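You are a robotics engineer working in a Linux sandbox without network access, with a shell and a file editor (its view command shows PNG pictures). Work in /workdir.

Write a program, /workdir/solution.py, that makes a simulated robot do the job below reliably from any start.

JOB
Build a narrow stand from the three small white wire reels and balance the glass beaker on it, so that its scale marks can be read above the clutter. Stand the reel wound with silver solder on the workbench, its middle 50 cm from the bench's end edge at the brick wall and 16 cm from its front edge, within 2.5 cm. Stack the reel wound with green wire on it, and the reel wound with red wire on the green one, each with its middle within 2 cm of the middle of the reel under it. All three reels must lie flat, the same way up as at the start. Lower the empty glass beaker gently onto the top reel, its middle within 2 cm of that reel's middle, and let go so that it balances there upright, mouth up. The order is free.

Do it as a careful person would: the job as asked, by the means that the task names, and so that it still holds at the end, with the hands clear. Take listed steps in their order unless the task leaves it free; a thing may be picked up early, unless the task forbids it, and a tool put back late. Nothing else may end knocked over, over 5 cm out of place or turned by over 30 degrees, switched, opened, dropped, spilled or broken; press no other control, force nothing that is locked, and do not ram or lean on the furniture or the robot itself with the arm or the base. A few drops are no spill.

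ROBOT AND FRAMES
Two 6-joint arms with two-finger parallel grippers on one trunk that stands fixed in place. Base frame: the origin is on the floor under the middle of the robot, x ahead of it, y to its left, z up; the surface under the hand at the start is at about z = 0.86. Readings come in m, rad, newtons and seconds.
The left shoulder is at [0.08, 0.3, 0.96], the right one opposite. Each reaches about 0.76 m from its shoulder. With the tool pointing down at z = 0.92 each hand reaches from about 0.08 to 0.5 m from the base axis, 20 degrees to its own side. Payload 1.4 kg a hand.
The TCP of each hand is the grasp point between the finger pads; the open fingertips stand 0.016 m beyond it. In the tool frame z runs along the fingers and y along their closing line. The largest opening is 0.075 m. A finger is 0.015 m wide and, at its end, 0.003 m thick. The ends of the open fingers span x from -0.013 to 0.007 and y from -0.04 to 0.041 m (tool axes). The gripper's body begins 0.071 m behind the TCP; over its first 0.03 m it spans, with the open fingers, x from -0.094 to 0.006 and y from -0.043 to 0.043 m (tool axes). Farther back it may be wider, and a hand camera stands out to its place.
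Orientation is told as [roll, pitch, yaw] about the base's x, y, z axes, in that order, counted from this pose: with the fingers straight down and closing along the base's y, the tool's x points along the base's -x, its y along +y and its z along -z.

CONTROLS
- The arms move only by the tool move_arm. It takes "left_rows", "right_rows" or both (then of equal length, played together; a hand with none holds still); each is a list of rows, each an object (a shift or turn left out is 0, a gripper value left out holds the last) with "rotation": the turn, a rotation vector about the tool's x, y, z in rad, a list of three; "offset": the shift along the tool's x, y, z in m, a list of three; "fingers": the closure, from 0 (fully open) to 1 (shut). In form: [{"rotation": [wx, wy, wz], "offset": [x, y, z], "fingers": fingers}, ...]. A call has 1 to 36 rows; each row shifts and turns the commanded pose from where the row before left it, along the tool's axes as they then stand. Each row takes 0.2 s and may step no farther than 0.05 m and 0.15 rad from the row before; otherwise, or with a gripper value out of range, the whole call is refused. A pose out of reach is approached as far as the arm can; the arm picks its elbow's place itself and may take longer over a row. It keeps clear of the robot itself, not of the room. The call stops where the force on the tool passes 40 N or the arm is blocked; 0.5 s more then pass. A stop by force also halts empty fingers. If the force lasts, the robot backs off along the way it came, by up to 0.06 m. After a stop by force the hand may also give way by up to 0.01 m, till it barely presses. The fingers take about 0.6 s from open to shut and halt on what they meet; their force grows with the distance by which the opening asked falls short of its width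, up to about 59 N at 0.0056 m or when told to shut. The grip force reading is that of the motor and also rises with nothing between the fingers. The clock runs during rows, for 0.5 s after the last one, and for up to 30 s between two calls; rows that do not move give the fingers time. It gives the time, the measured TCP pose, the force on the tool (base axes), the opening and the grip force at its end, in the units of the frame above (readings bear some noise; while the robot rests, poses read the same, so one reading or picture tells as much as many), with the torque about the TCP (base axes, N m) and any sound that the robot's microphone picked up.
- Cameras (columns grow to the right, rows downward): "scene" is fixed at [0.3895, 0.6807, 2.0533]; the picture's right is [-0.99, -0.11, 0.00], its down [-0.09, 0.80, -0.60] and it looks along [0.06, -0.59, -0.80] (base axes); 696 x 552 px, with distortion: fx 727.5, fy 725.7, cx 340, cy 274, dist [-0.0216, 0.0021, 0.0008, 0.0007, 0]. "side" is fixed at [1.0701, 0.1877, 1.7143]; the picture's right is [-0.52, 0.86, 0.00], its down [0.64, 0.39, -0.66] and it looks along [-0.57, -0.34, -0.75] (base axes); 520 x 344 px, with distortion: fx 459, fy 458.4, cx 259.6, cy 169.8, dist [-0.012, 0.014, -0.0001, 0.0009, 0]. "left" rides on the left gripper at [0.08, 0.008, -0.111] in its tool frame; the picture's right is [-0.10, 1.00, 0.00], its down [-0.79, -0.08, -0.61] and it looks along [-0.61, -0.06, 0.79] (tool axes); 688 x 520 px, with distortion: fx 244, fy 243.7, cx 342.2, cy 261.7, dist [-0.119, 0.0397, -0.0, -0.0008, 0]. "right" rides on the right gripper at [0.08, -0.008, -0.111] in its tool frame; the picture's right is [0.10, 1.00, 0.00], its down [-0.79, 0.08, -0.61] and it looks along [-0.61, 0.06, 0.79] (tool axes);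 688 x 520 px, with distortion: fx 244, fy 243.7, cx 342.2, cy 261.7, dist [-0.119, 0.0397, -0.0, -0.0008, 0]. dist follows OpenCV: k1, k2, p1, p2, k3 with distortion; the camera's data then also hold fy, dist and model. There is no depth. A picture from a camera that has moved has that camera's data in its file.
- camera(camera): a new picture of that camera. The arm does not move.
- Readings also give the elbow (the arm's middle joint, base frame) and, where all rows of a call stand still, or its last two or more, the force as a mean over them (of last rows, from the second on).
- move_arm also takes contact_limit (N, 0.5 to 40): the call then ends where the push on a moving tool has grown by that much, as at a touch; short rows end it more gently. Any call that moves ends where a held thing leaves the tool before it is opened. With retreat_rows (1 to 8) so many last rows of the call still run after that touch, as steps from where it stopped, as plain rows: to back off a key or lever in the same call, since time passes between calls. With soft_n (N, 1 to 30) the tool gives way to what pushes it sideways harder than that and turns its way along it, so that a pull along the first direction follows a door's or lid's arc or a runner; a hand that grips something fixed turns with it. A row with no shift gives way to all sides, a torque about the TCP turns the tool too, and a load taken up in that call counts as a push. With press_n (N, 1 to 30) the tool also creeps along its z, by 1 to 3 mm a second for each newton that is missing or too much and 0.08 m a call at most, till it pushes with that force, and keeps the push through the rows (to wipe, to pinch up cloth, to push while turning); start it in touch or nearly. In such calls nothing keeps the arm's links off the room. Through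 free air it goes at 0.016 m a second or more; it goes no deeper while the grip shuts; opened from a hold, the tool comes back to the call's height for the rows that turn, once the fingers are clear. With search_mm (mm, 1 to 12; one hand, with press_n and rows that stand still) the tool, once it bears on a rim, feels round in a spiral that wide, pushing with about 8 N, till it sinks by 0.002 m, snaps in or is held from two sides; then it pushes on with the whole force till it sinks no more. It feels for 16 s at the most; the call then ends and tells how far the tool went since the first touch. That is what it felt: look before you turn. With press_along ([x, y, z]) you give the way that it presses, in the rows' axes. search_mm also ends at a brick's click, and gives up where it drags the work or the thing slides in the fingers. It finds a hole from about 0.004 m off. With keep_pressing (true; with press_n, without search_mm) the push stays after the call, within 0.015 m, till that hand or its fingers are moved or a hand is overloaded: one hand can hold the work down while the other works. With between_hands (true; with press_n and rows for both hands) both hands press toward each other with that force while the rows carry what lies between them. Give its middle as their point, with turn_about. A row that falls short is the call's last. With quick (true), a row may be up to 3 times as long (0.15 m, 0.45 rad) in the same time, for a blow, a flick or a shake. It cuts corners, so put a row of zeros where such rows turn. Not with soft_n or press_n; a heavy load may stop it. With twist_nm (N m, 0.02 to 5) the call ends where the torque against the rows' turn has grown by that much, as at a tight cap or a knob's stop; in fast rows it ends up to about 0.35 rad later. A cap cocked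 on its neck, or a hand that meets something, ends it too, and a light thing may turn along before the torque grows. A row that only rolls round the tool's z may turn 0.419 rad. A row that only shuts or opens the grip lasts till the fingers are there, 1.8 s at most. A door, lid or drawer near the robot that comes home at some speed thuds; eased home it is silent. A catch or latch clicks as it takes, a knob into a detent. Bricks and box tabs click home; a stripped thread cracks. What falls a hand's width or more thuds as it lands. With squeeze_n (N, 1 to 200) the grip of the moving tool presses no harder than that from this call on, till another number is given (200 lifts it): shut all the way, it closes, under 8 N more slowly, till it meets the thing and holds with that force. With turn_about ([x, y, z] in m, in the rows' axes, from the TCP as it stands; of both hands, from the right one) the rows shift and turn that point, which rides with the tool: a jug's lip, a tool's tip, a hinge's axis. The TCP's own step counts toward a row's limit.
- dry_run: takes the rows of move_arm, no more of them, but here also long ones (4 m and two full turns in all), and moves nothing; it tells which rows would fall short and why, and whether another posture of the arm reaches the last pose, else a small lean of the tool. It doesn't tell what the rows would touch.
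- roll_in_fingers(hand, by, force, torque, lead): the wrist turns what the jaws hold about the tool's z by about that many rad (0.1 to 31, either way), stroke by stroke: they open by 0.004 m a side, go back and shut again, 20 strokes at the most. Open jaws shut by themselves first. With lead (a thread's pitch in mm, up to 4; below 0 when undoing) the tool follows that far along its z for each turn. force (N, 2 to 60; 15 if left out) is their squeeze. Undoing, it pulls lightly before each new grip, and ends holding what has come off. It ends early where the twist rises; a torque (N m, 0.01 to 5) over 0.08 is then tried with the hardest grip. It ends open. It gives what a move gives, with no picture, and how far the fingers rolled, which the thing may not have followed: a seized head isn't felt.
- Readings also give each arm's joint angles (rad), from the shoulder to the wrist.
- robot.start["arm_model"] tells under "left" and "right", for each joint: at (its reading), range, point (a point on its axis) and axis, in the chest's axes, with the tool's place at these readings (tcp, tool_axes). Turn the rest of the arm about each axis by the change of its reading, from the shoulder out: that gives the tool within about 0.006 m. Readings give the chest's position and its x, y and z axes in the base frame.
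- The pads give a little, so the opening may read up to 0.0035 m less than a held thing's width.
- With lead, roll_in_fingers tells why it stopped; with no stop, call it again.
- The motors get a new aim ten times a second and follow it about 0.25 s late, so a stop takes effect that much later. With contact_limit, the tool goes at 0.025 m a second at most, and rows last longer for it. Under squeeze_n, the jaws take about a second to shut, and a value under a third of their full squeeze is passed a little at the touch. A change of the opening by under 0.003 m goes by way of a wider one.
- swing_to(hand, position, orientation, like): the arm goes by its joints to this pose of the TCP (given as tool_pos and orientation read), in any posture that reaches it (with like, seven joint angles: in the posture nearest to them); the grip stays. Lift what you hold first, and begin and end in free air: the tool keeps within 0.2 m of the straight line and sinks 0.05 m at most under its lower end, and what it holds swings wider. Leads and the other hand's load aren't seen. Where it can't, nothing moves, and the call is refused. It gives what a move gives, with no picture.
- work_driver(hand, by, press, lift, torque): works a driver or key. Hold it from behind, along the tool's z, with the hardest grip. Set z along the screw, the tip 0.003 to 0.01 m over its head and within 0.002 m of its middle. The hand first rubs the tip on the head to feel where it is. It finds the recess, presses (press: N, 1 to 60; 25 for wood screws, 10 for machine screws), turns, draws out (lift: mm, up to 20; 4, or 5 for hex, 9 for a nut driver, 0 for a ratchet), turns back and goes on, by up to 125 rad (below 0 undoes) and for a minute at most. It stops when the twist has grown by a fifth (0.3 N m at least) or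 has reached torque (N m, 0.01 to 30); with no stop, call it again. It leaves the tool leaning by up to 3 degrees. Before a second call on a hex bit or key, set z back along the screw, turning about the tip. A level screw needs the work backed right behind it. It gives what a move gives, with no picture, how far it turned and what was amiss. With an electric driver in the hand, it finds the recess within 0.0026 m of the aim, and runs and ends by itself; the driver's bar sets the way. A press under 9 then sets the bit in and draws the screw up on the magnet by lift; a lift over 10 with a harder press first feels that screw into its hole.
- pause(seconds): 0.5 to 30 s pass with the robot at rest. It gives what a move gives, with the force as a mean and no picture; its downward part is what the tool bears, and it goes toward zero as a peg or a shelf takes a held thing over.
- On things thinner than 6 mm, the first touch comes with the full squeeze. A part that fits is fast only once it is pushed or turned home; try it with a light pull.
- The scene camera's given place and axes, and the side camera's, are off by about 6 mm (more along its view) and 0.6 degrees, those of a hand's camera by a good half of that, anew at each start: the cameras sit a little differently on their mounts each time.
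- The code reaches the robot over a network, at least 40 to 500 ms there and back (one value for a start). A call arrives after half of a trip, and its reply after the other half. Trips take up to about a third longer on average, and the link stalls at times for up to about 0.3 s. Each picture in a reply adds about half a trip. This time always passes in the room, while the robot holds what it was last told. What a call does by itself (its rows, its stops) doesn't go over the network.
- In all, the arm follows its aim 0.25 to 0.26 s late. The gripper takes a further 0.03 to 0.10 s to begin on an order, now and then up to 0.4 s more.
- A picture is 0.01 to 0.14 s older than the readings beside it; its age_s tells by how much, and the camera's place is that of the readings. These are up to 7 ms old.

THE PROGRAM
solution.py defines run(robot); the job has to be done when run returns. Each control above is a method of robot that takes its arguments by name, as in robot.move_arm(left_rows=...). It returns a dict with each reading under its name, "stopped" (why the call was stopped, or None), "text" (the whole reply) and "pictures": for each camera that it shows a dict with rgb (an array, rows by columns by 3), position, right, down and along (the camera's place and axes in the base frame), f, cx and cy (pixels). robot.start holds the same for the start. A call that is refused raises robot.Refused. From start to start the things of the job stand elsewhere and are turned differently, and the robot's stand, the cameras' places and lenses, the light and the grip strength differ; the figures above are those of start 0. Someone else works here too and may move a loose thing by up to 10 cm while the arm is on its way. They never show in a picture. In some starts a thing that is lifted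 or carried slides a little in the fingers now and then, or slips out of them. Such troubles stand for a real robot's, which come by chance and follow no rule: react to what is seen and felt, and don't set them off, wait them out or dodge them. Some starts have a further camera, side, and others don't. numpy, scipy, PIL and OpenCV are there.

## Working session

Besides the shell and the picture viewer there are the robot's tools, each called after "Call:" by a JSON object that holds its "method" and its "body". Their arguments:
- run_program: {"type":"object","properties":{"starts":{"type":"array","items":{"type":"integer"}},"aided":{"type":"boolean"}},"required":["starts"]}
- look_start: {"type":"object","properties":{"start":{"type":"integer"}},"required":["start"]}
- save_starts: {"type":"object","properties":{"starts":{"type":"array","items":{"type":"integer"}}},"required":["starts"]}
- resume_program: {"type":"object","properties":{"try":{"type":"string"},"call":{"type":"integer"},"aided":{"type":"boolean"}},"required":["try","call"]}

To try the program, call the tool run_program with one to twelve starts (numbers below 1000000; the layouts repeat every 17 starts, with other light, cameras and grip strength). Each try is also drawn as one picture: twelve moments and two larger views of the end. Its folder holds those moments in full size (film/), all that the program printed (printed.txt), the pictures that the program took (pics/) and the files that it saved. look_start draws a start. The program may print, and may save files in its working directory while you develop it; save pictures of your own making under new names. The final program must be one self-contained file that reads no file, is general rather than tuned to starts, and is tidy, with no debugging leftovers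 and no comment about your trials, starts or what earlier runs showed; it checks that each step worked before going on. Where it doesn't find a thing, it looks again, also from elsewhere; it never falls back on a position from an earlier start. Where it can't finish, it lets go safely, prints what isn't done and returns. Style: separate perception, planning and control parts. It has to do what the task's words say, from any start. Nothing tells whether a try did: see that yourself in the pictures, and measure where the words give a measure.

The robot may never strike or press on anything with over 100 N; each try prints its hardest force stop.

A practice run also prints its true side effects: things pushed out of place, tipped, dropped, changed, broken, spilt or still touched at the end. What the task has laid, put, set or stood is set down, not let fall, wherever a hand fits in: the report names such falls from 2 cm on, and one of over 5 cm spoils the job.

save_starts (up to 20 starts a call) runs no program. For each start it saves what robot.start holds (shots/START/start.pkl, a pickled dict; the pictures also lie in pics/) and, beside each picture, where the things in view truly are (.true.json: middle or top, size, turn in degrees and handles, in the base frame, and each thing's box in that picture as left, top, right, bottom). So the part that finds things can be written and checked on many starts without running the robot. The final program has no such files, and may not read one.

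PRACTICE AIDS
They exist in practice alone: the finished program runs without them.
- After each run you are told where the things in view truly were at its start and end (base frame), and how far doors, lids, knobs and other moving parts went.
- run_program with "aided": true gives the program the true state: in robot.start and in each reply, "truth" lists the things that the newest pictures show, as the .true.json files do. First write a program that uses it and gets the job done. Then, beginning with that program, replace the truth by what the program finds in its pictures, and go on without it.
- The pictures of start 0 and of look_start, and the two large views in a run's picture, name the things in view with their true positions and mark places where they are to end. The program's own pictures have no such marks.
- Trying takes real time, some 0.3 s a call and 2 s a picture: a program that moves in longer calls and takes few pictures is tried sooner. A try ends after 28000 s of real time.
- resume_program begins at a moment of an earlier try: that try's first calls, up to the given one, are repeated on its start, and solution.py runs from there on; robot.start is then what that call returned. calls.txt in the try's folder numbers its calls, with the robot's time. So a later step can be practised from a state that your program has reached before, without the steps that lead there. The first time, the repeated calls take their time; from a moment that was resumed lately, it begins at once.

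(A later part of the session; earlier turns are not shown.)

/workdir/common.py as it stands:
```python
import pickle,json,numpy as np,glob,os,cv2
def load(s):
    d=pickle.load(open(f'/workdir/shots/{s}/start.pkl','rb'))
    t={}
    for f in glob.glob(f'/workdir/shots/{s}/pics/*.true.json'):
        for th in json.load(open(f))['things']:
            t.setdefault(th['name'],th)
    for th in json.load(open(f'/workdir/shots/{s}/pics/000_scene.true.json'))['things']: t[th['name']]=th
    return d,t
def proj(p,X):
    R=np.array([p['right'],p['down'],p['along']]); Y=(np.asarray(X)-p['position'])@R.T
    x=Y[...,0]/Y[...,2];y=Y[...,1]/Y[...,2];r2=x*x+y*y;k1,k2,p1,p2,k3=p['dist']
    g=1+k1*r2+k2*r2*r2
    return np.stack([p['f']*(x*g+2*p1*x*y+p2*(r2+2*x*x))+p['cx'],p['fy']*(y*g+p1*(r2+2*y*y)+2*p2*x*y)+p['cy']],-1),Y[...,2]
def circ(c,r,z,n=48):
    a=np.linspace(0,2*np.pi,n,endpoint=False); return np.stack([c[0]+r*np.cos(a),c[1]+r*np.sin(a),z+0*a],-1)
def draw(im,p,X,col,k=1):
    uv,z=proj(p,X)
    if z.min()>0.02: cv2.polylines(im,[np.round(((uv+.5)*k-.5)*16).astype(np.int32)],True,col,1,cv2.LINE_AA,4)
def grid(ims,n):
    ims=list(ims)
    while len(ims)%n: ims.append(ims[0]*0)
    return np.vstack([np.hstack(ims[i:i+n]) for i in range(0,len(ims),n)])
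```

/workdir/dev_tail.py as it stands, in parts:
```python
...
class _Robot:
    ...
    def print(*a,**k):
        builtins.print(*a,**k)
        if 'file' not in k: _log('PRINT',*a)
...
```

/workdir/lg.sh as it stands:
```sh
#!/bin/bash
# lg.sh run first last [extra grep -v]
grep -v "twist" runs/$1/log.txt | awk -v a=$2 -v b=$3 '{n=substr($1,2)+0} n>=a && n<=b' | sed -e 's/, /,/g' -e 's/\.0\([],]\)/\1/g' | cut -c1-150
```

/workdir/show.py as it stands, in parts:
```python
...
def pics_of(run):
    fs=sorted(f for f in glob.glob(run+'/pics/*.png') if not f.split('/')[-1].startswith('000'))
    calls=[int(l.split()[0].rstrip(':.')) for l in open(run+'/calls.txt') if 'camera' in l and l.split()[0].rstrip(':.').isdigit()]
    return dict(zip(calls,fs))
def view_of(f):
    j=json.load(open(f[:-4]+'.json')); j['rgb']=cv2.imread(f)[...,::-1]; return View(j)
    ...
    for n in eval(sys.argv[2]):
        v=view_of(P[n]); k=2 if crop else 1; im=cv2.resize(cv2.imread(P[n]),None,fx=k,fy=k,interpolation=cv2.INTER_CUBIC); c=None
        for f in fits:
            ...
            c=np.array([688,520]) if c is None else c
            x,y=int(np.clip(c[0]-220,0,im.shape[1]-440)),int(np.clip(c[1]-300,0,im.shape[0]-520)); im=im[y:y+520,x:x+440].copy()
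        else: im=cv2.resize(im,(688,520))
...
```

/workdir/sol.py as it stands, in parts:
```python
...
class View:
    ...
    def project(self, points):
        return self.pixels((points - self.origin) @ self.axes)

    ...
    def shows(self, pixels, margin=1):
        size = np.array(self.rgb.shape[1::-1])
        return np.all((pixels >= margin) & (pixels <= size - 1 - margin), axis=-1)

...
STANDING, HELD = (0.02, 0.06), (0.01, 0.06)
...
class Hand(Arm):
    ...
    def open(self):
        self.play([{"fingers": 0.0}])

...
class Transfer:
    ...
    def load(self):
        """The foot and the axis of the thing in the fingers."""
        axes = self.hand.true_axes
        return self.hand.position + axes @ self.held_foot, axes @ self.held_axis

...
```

View /workdir/pics/show.png

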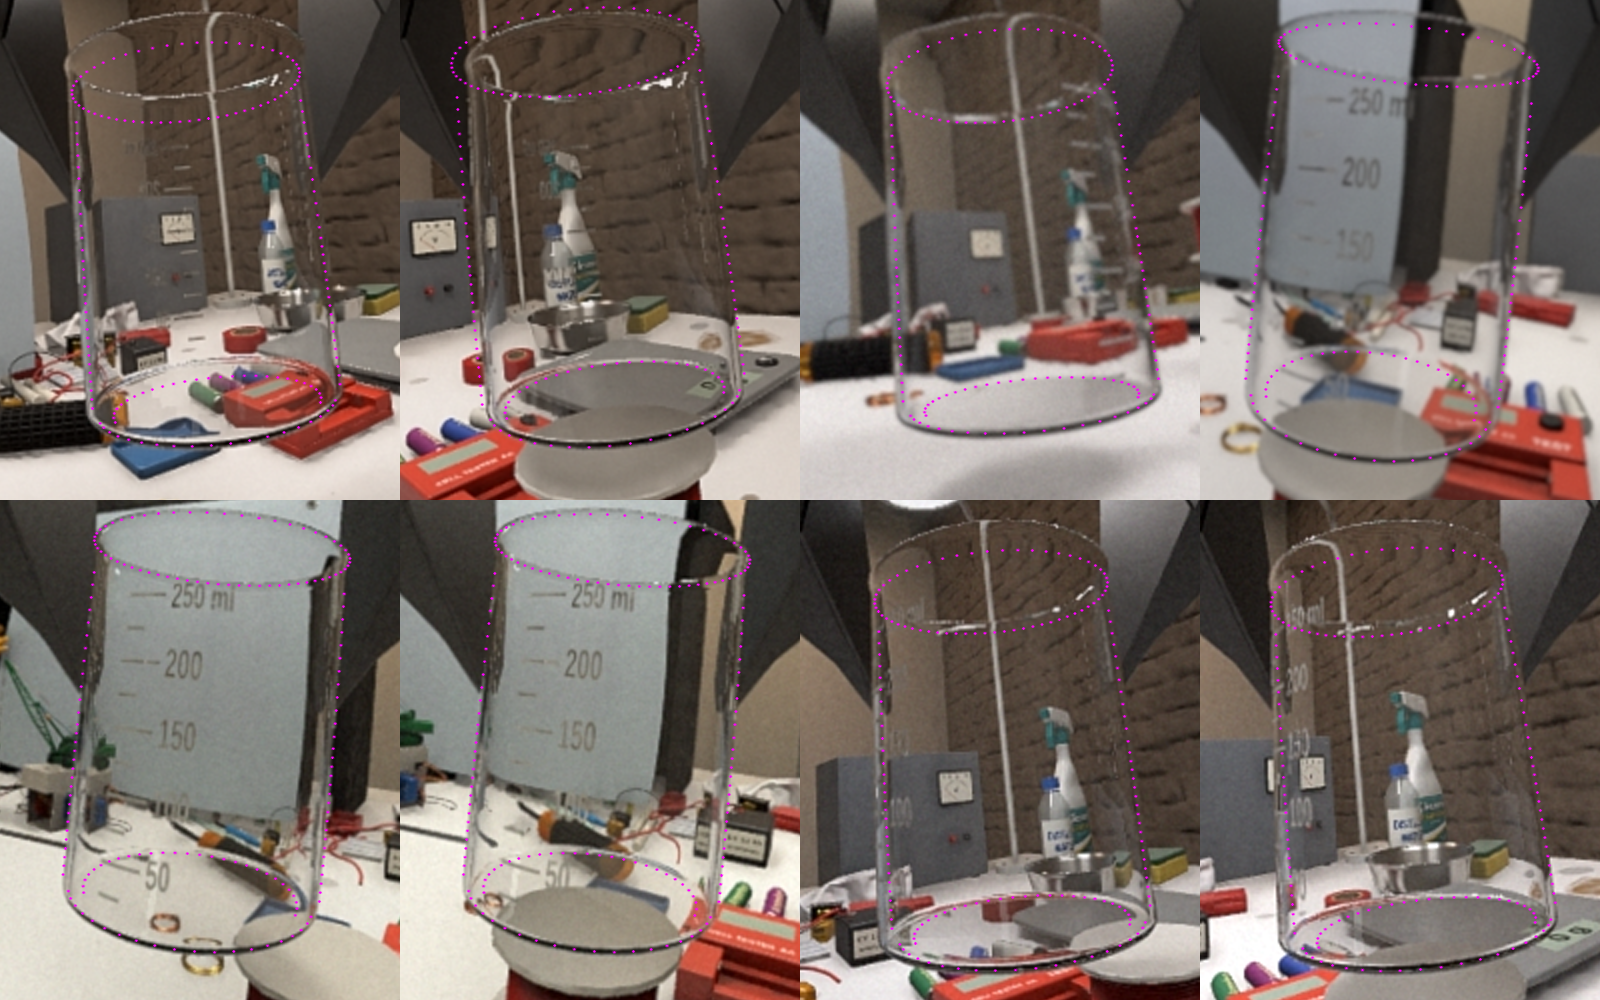

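```bash
cd /workdir && f(){ grep -v twist runs/$1/log.txt | awk -v a="PLAN $2" '$0~a{q=1} q&&/line_up/{p=1} p&&/withdraw/{exit} p' | sed -e 's/ F \[[^]]*\]//' -e 's/, /,/g' -e 's/\.0\([],]\)/\1/g' -e 's/ w [0-9.]*$//' | cut -c1-120 | tail -$3; }; f 009_start4 green 18; echo; f 009_start10 red 22; echo; f 009_start1 "beaker left 63" 16; echo; f 009_start4 "beaker right" 14; for r in 4 15; do grep -B4 "PRINT.*green" runs/009_start$r/log.txt | grep fit; done
```

```text
[111 144] >line_up
[112 144]    fit sol m0.82 d [2.7,1.4,0.6] ax [0.4,-0.5] err [4.9,1,6.6] z 0.0 tilt 0 
[112 144]    fit gre m0.84 d [0,-0,-0] ax [-0.4,1.1] err [6.7,0.7,7.8] z 46.0 tilt 1 
[113 146]   mv r 1 [610.1,-148.5,928] lead [3.3,-1.2,-1.8] [0.4,-0.3,-0.1]
[114 147]   mv r 1 [612.5,-151.1,926.3] lead [2.8,-1,-0.6] [0.3,-0.5,-0.1]
[115 147]    fit sol m0.83 d [0.4,-1.7,0.3] ax [-0.1,-0.1] err [5.8,-1.3,6.9] z 0.0 tilt 0 
[115 147]    fit gre m0.83 d [0,0.1,0] ax [0.5,-0.2] err [6.4,-0.3,7.6] z 38.0 tilt 1 
[115 147] >touch_down
[116 148]   mv r 1 [612.9,-151,926.3] lead [2.4,-1.1,-3.6] [0.3,-0.5,-0.1]
[117 149]   mv r 1 [614.2,-150.7,925.3] lead [1.4,-1.1,-5.6] [0.2,-0.2,-0.2]
[118 150]   mv r 1 [612.3,-151.2,919.1] lead [2.4,-0.6,-2.4] [0.1,-0.2,-0.2]
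[119 151]   mv r 1 [612.7,-149.6,917.1] lead [2.9,-1.7,-3.4] [0.2,-0.3,-0.1]
[120 152]   mv r 1 [615.8,-150.7,916.5] lead [0.3,-1.7,-5.8] [-0,0.2,-0]
[121 153]   mv r 1 [616.7,-150.4,916.1] lead [-3.1,-2,-8.4] [-0.3,1.2,0.1]
[122 154]   mv r 1 [616.2,-150.3,916.4] lead [-2.6,-2.1,-3.7] [-0.2,1,0.1]
[123 154]    fit gre m0.84 d [0,0,-0] ax [-0.3,-0.5] err [6.5,-0.8,7.6] z 28.0 tilt 1 

[192 235]   mv r 1 [612.1,-102.3,949] lead [2.1,0.7,14.9] [1,-1.7,0]
[193 235]    fit gre m0.92 d [0.5,0.3,1.1] ax [-0.2,-0.1] err [6.3,2.6,1.3] z 28.0 tilt 0 
[193 235]    fit red m0.77 d [-8.9,-5,0.5] ax [0.4,0] err [0.5,-1.1,2.1] z 68.0 tilt 3 
[194 236]   mv r 1 [619.5,-97.6,966.1] lead [2.3,1.6,-3] [0.3,-0.2,-0.2]
[195 238]   mv r 1 [620.7,-96.9,944.6] lead [2,1.8,0.1] [0.2,-0.4,-0]
[196 239]   mv r 1 [620.7,-96.5,945.5] lead [1.7,1.7,2.3] [0.1,-0.6,0.1]
[197 239]    fit gre m0.93 d [-1.3,2.5,-0.2] ax [0,0.1] err [4.8,5,1.1] z 28.0 tilt 0 
[197 239]    fit red m0.75 d [-0.2,0,0] ax [0.4,-0.5] err [0.1,1.7,1.8] z 65.0 tilt 3 
[198 240]   mv r 1 [618.8,-93.2,945.4] lead [1.3,0.9,4.7] [0.1,-0.9,0.1]
[199 240]    fit gre m0.92 d [0.2,-0.1,-0] ax [0.2,-0.1] err [5,5,1.1] z 28.0 tilt 0 
[199 240]    fit red m0.72 d [1.1,0.8,-1.5] ax [3.3,1.6] err [0.7,1.7,0.2] z 65.0 tilt 3 
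[199 240] >touch_down
[200 242]   mv r 1 [618.7,-92.7,944.8] lead [1.4,0.4,2.3] [0.1,-0.9,-0]
[201 243]   mv r 1 [619.2,-93,944.5] lead [2.2,0.2,-0.4] [0.2,-0.9,-0]
[202 244]   mv r 1 [620.5,-92.5,943.9] lead [1.7,-0.6,-2.8] [0.1,-0.5,-0]
[203 245]   mv r 1 [620.2,-93.6,940.3] lead [1.5,-0.2,-2.2] [0.1,-0.3,0.1]
[204 246]   mv r 1 [620.2,-93.4,937.9] lead [1.3,-0.1,-2.8] [0.1,-0,0.2]
[205 247]   mv r 1 [619.8,-93.1,935.8] lead [1.5,-0.2,-3.7] [0.2,-0.1,0.3]
[206 248]   mv r 1 [621.1,-93.2,936] lead [0.3,-0.3,-6.9] [0,0.2,0.3]
[207 249]   mv r 1 [622.3,-93.2,936.1] lead [-2,-0.3,-10] [-0.2,0.9,0.2]
[208 250]   mv r 1 [621.9,-93.1,936.2] lead [-1.6,-0.4,-5.1] [-0.2,0.9,0.2]
[209 250]    fit red m0.75 d [2.7,1.8,-0.2] ax [2.7,1.4] err [4.6,2.7,0.3] z 55.0 tilt 3 

[296 328]    fit bea m0.58 d [-4.2,2.8,1.6] ax [0.6,-0.6] err [-1.4,4.3,6.6] z 96.0 tilt 2 
[297 329]   mv l 1 [566.9,-104.2,1026.5] lead [4.2,-3.2,5.3] [-0.8,-1.4,-0.2]
[298 330]   mv l 1 [570.2,-105,1027.1] lead [4,-2.6,5.8] [-1.1,-1.3,-0.2]
[299 330]    fit red m0.92 d [1.4,1.7,0.3] ax [0,-0] err [3.5,-0.4,5.6] z 56.0 tilt 0 
[299 330]    fit bea m0.60 d [-0.3,0.4,0.1] ax [0.1,-0.1] err [0.2,6.9,7.3] z 93.0 tilt 2 
[299 330] >touch_down
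[300 332]   mv l 1 [570.9,-105.8,1025.5] lead [3.3,-1.8,4.4] [-0.9,-1.1,-0.2]
[301 333]   mv l 1 [570.7,-105.3,1020.8] lead [3.9,-1.6,6.1] [-0.9,-1.2,-0.1]
[302 334]   mv l 1 [571.5,-105.1,1018.5] lead [3.6,-1.6,5.4] [-0.9,-1.2,-0.2]
[303 335]   mv l 1 [572.1,-106.1,1017.3] lead [2.7,-0.6,3.6] [-0.6,-0.9,-0.1]
[304 336]   mv l 1 [573,-106.8,1017.3] lead [1,1,0.6] [0,-0.2,-0.1]
[305 337]   mv l 1 [573.2,-106.8,1017.2] lead [-1,2.7,-2.3] [0.7,0.6,-0.1]
[306 338]   mv l 1 [573,-106.8,1017] lead [-2.8,4.4,-5.1] [1.2,1.2,-0]
[307 339]   mv l 1 [572.3,-105.7,1016.8] lead [-3.8,5,-7.9] [1.6,1.7,0]
[308 340]   mv l 1 [570.2,-104.1,1016.7] lead [-1.7,3.4,-2.8] [0.9,0.9,0]
[309 340]    fit bea m0.56 d [0.3,-1.4,-0.7] ax [2.1,0.5] err [1.5,5.8,6.5] z 83.0 tilt 2 

[273 313]    fit red m0.89 d [0.3,3.3,-2.8] ax [0.5,0.1] err [3.5,1.3,10.2] z 56.0 tilt 0 
[273 313]    fit bea m0.55 d [0.7,0.8,-0.6] ax [-0.2,-0.5] err [0.9,-1.1,10.8] z 97.0 tilt 0 
[274 315]   mv r 1 [617.8,-156.9,1033.8] lead [5,1.3,3.8] [-0.3,-1.2,0.2]
[275 315]    fit red m0.88 d [0.3,-0.1,-0.1] ax [-0.1,-0.2] err [4.8,1.4,10.1] z 56.0 tilt 0 
[275 315] >touch_down
[276 316]   mv r 1 [618.2,-156.6,1032.5] lead [4.6,1,2.1] [-0.2,-1.3,0.2]
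[277 318]   mv r 1 [619.2,-156.5,1032.4] lead [4.4,0.8,-0.8] [-0.2,-1.3,0.2]
[278 318]   mv r 1 [619.2,-156.5,1029] lead [4.2,0.6,-0.4] [-0.2,-1.2,0.2]
[279 320]   mv r 1 [619,-156.3,1025.2] lead [4.1,0.2,0.4] [-0.2,-1.3,0.2]
[280 321]   mv r 1 [619.2,-156.8,1021.9] lead [3.9,0.3,0.7] [-0.2,-1.3,0.2]
[281 322]   mv r 1 [620.8,-156.2,1021.2] lead [2.1,-0.2,-1.6] [-0.3,-0.7,0.2]
[282 323]   mv r 1 [622,-156,1021.3] lead [-0.9,-0.9,-4.7] [-0.6,0.3,0.2]
[283 324]   mv r 1 [621.8,-156.5,1021.3] lead [-0.7,-0.4,0.3] [-0.5,0.1,0.2]
[284 324]    fit bea m0.60 d [-2.6,-1.7,-1.8] ax [4.4,3.1] err [-1.1,-4.5,10.2] z 83.0 tilt 1 
[85 115]    fit gre m0.10 d [7.4, 2.6, -4.8] ax [0.2, 0.1] err [20.3, -26.3, -3.0] z 0.0 tilt 0 
[85 115]    fit gre m0.09 d [-6.3, -1.9, 6.0] ax [-0.4, 0.8] err [-5.3, -45.8, 19.8] z 0.0 tilt 0 
[68 104]    fit gre m0.11 d [-6.6, -2.0, 5.9] ax [1.6, 1.4] err [17.6, -45.5, 13.3] z 0.0 tilt 0 
[68 104]    fit gre m0.19 d [4.5, 0.3, 4.7] ax [-0.6, 1.8] err [11.7, -36.3, 24.0] z 0.0 tilt 0 
```

```bash
cd /workdir && export OMP_NUM_THREADS=1 OPENBLAS_NUM_THREADS=1; cat > /tmp/b.py <<'E'
import sys; sys.path.insert(0,'/workdir')
from show import *
fits=pickle.load(open('runs/009_start4/fits.pkl','rb'))
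print([(f[0],f[4][0],(f[12][0]*1000).round().astype(int).tolist(),round(f[11],2)) for f in fits if 111<f[0]<178 and f[11]>.25 and (f[7]==HELD or f[8])])
fits=pickle.load(open('runs/009_start10/fits.pkl','rb'))
print([(f[0],f[4][0],((f[9]-f[12][0])*1000).round().astype(int).tolist(),f[12][1],round(f[11],2)) for f in fits if 170<f[0]<195 and (f[7]==HELD or f[8])])
E
python3 /tmp/b.py | sed 's/, /,/g'; sed -i 's/k=2 if crop else 1/k=3 if crop else 1/; s/c\[0\]-220,0,im.shape\[1\]-440/c[0]-190,0,im.shape[1]-380/; s/c\[1\]-300,0,im.shape\[0\]-520/c[1]-150,0,im.shape[0]-380/; s/im\[y:y+520,x:x+440\]/im[y:y+380,x:x+380][::-1,::-1]/' show.py; python3 show.py runs/009_start10 "[193,199,209]" crop
```

```text
[(112,'s',[604,-152,860],0.82),(112,'g',[600,-151,906],0.84),(115,'s',[604,-152,860],0.83),(115,'g',[604,-151,898],0.83),(123,'g',[608,-150,888],0.84),(144,'r',[541,42,860],0.86),(147,'r',[548,33,883],0.85),(149,'r',[548,-29,883],0.84),(151,'r',[547,-48,879],0.83),(153,'r',[548,-48,932],0.86),(155,'r',[607,-122,942],0.86),(157,'r',[599,-152,933],0.85),(158,'g',[610,-161,888],0.3),(158,'g',[610,-161,888],0.87),(158,'r',[599,-152,933],0.85),(161,'g',[610,-161,888],0.86),(161,'r',[612,-161,925],0.84),(169,'r',[617,-161,916],0.88)]
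[(175,'r',[4,7,1],0,0.89),(178,'r',[7,5,3],1,0.88),(180,'r',[7,6,2],0,0.88),(182,'r',[5,5,2],0,0.87),(185,'r',[8,2,-1],0,0.83),(187,'r',[8,3,0],0,0.79),(188,'g',[5,2,0],0,0.9),(188,'r',[8,3,0],0,0.78),(193,'g',[6,3,1],0,0.92),(193,'r',[0,-1,2],3,0.77)]
```

View /workdir/pics/show.png

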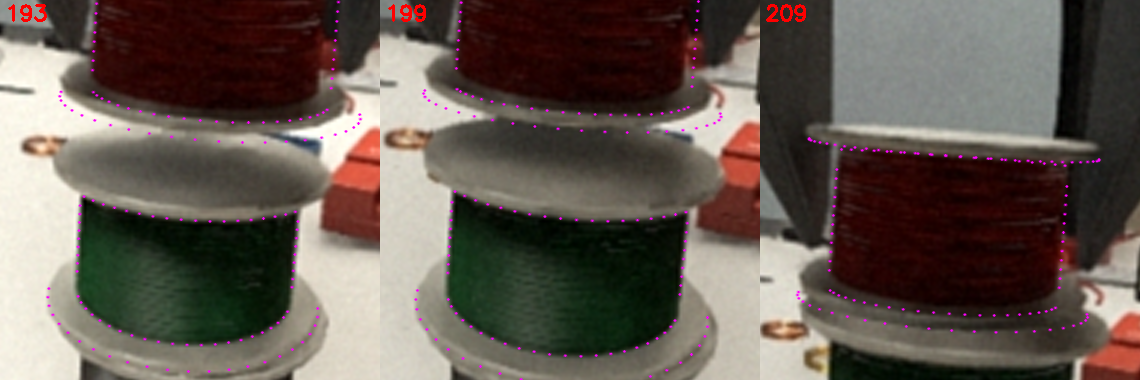

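```bash
cd /workdir && ./lg.sh 009_start4 123 130 | grep -v fit; ls runs/009_start4/pics | grep -c true; export OMP_NUM_THREADS=1; cat > /tmp/b.py <<'E'
import sys; sys.path.insert(0,'/workdir')
from show import *
run='runs/009_start4'; P=pics_of(run); fits=pickle.load(open(run+'/fits.pkl','rb'))
ims=[]
for n in [k for k in P if 122<k<159]:
    f=[f for f in fits if f[0]==n][0]; v=view_of(P[n]); v.origin,v.axes=f[2],f[3]
    c=v.project(np.array([.61,-.15,.895]))
    if not v.shows(c,5): continue
    im=cv2.getRectSubPix(cv2.imread(P[n]),(160,160),tuple(map(float,c)))[::-1,::-1].copy(); cv2.putText(im,str(n),(2,14),0,.5,(0,0,255)); ims.append(im)
cv2.imwrite('pics/show.png',grid(ims,7))
E
python3 /tmp/b.py
```

```text
[123 154] >withdraw
[124 156]   mv r 1 [615.7,-150.6,916] lead [-2.1,-1.8,-3.3] [-0.2,0.9,0.2] F [-1.1,0.2,-0.4] w 75.0
[125 157]   mv r 2 [606.8,-153.3,933.2] lead [1.9,-0.4,14.5] [0.3,-1.5,0.1] F [-0.1,1.7,-3.7] w 75.0
[126 158]   mv r 1 [611.5,-151.6,955.2] lead [1.3,-0.7,10.3] [0.2,-1.3,-0] F [6.8,0.5,0.6] w 75.0
[127 160]   mv r 3 [588.2,-158.1,1001.1] lead [-0.2,-1,10.2] [-0.1,-1,0] F [-0.7,0.4,-1.9] w 75.0
[127 160] PLAN red reel right 46.0 [0,0] [553.1,36.2,860] [606.2,-152.4,916] 1.08
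[127 160] >close_in
[128 162]   mv r 3 [589.6,-159.6,1039.1] lead [-1.6,0.5,11.1] [0.2,-1.6,0.2] F [2.7,0,-0.9] w 75.0
[129 164]   mv r 6 [486.9,-7.5,1037] lead [-1.5,-0.8,4.1] [0.1,-0.8,0.2] F [4.6,3.3,2.4] w 75.0
0
```

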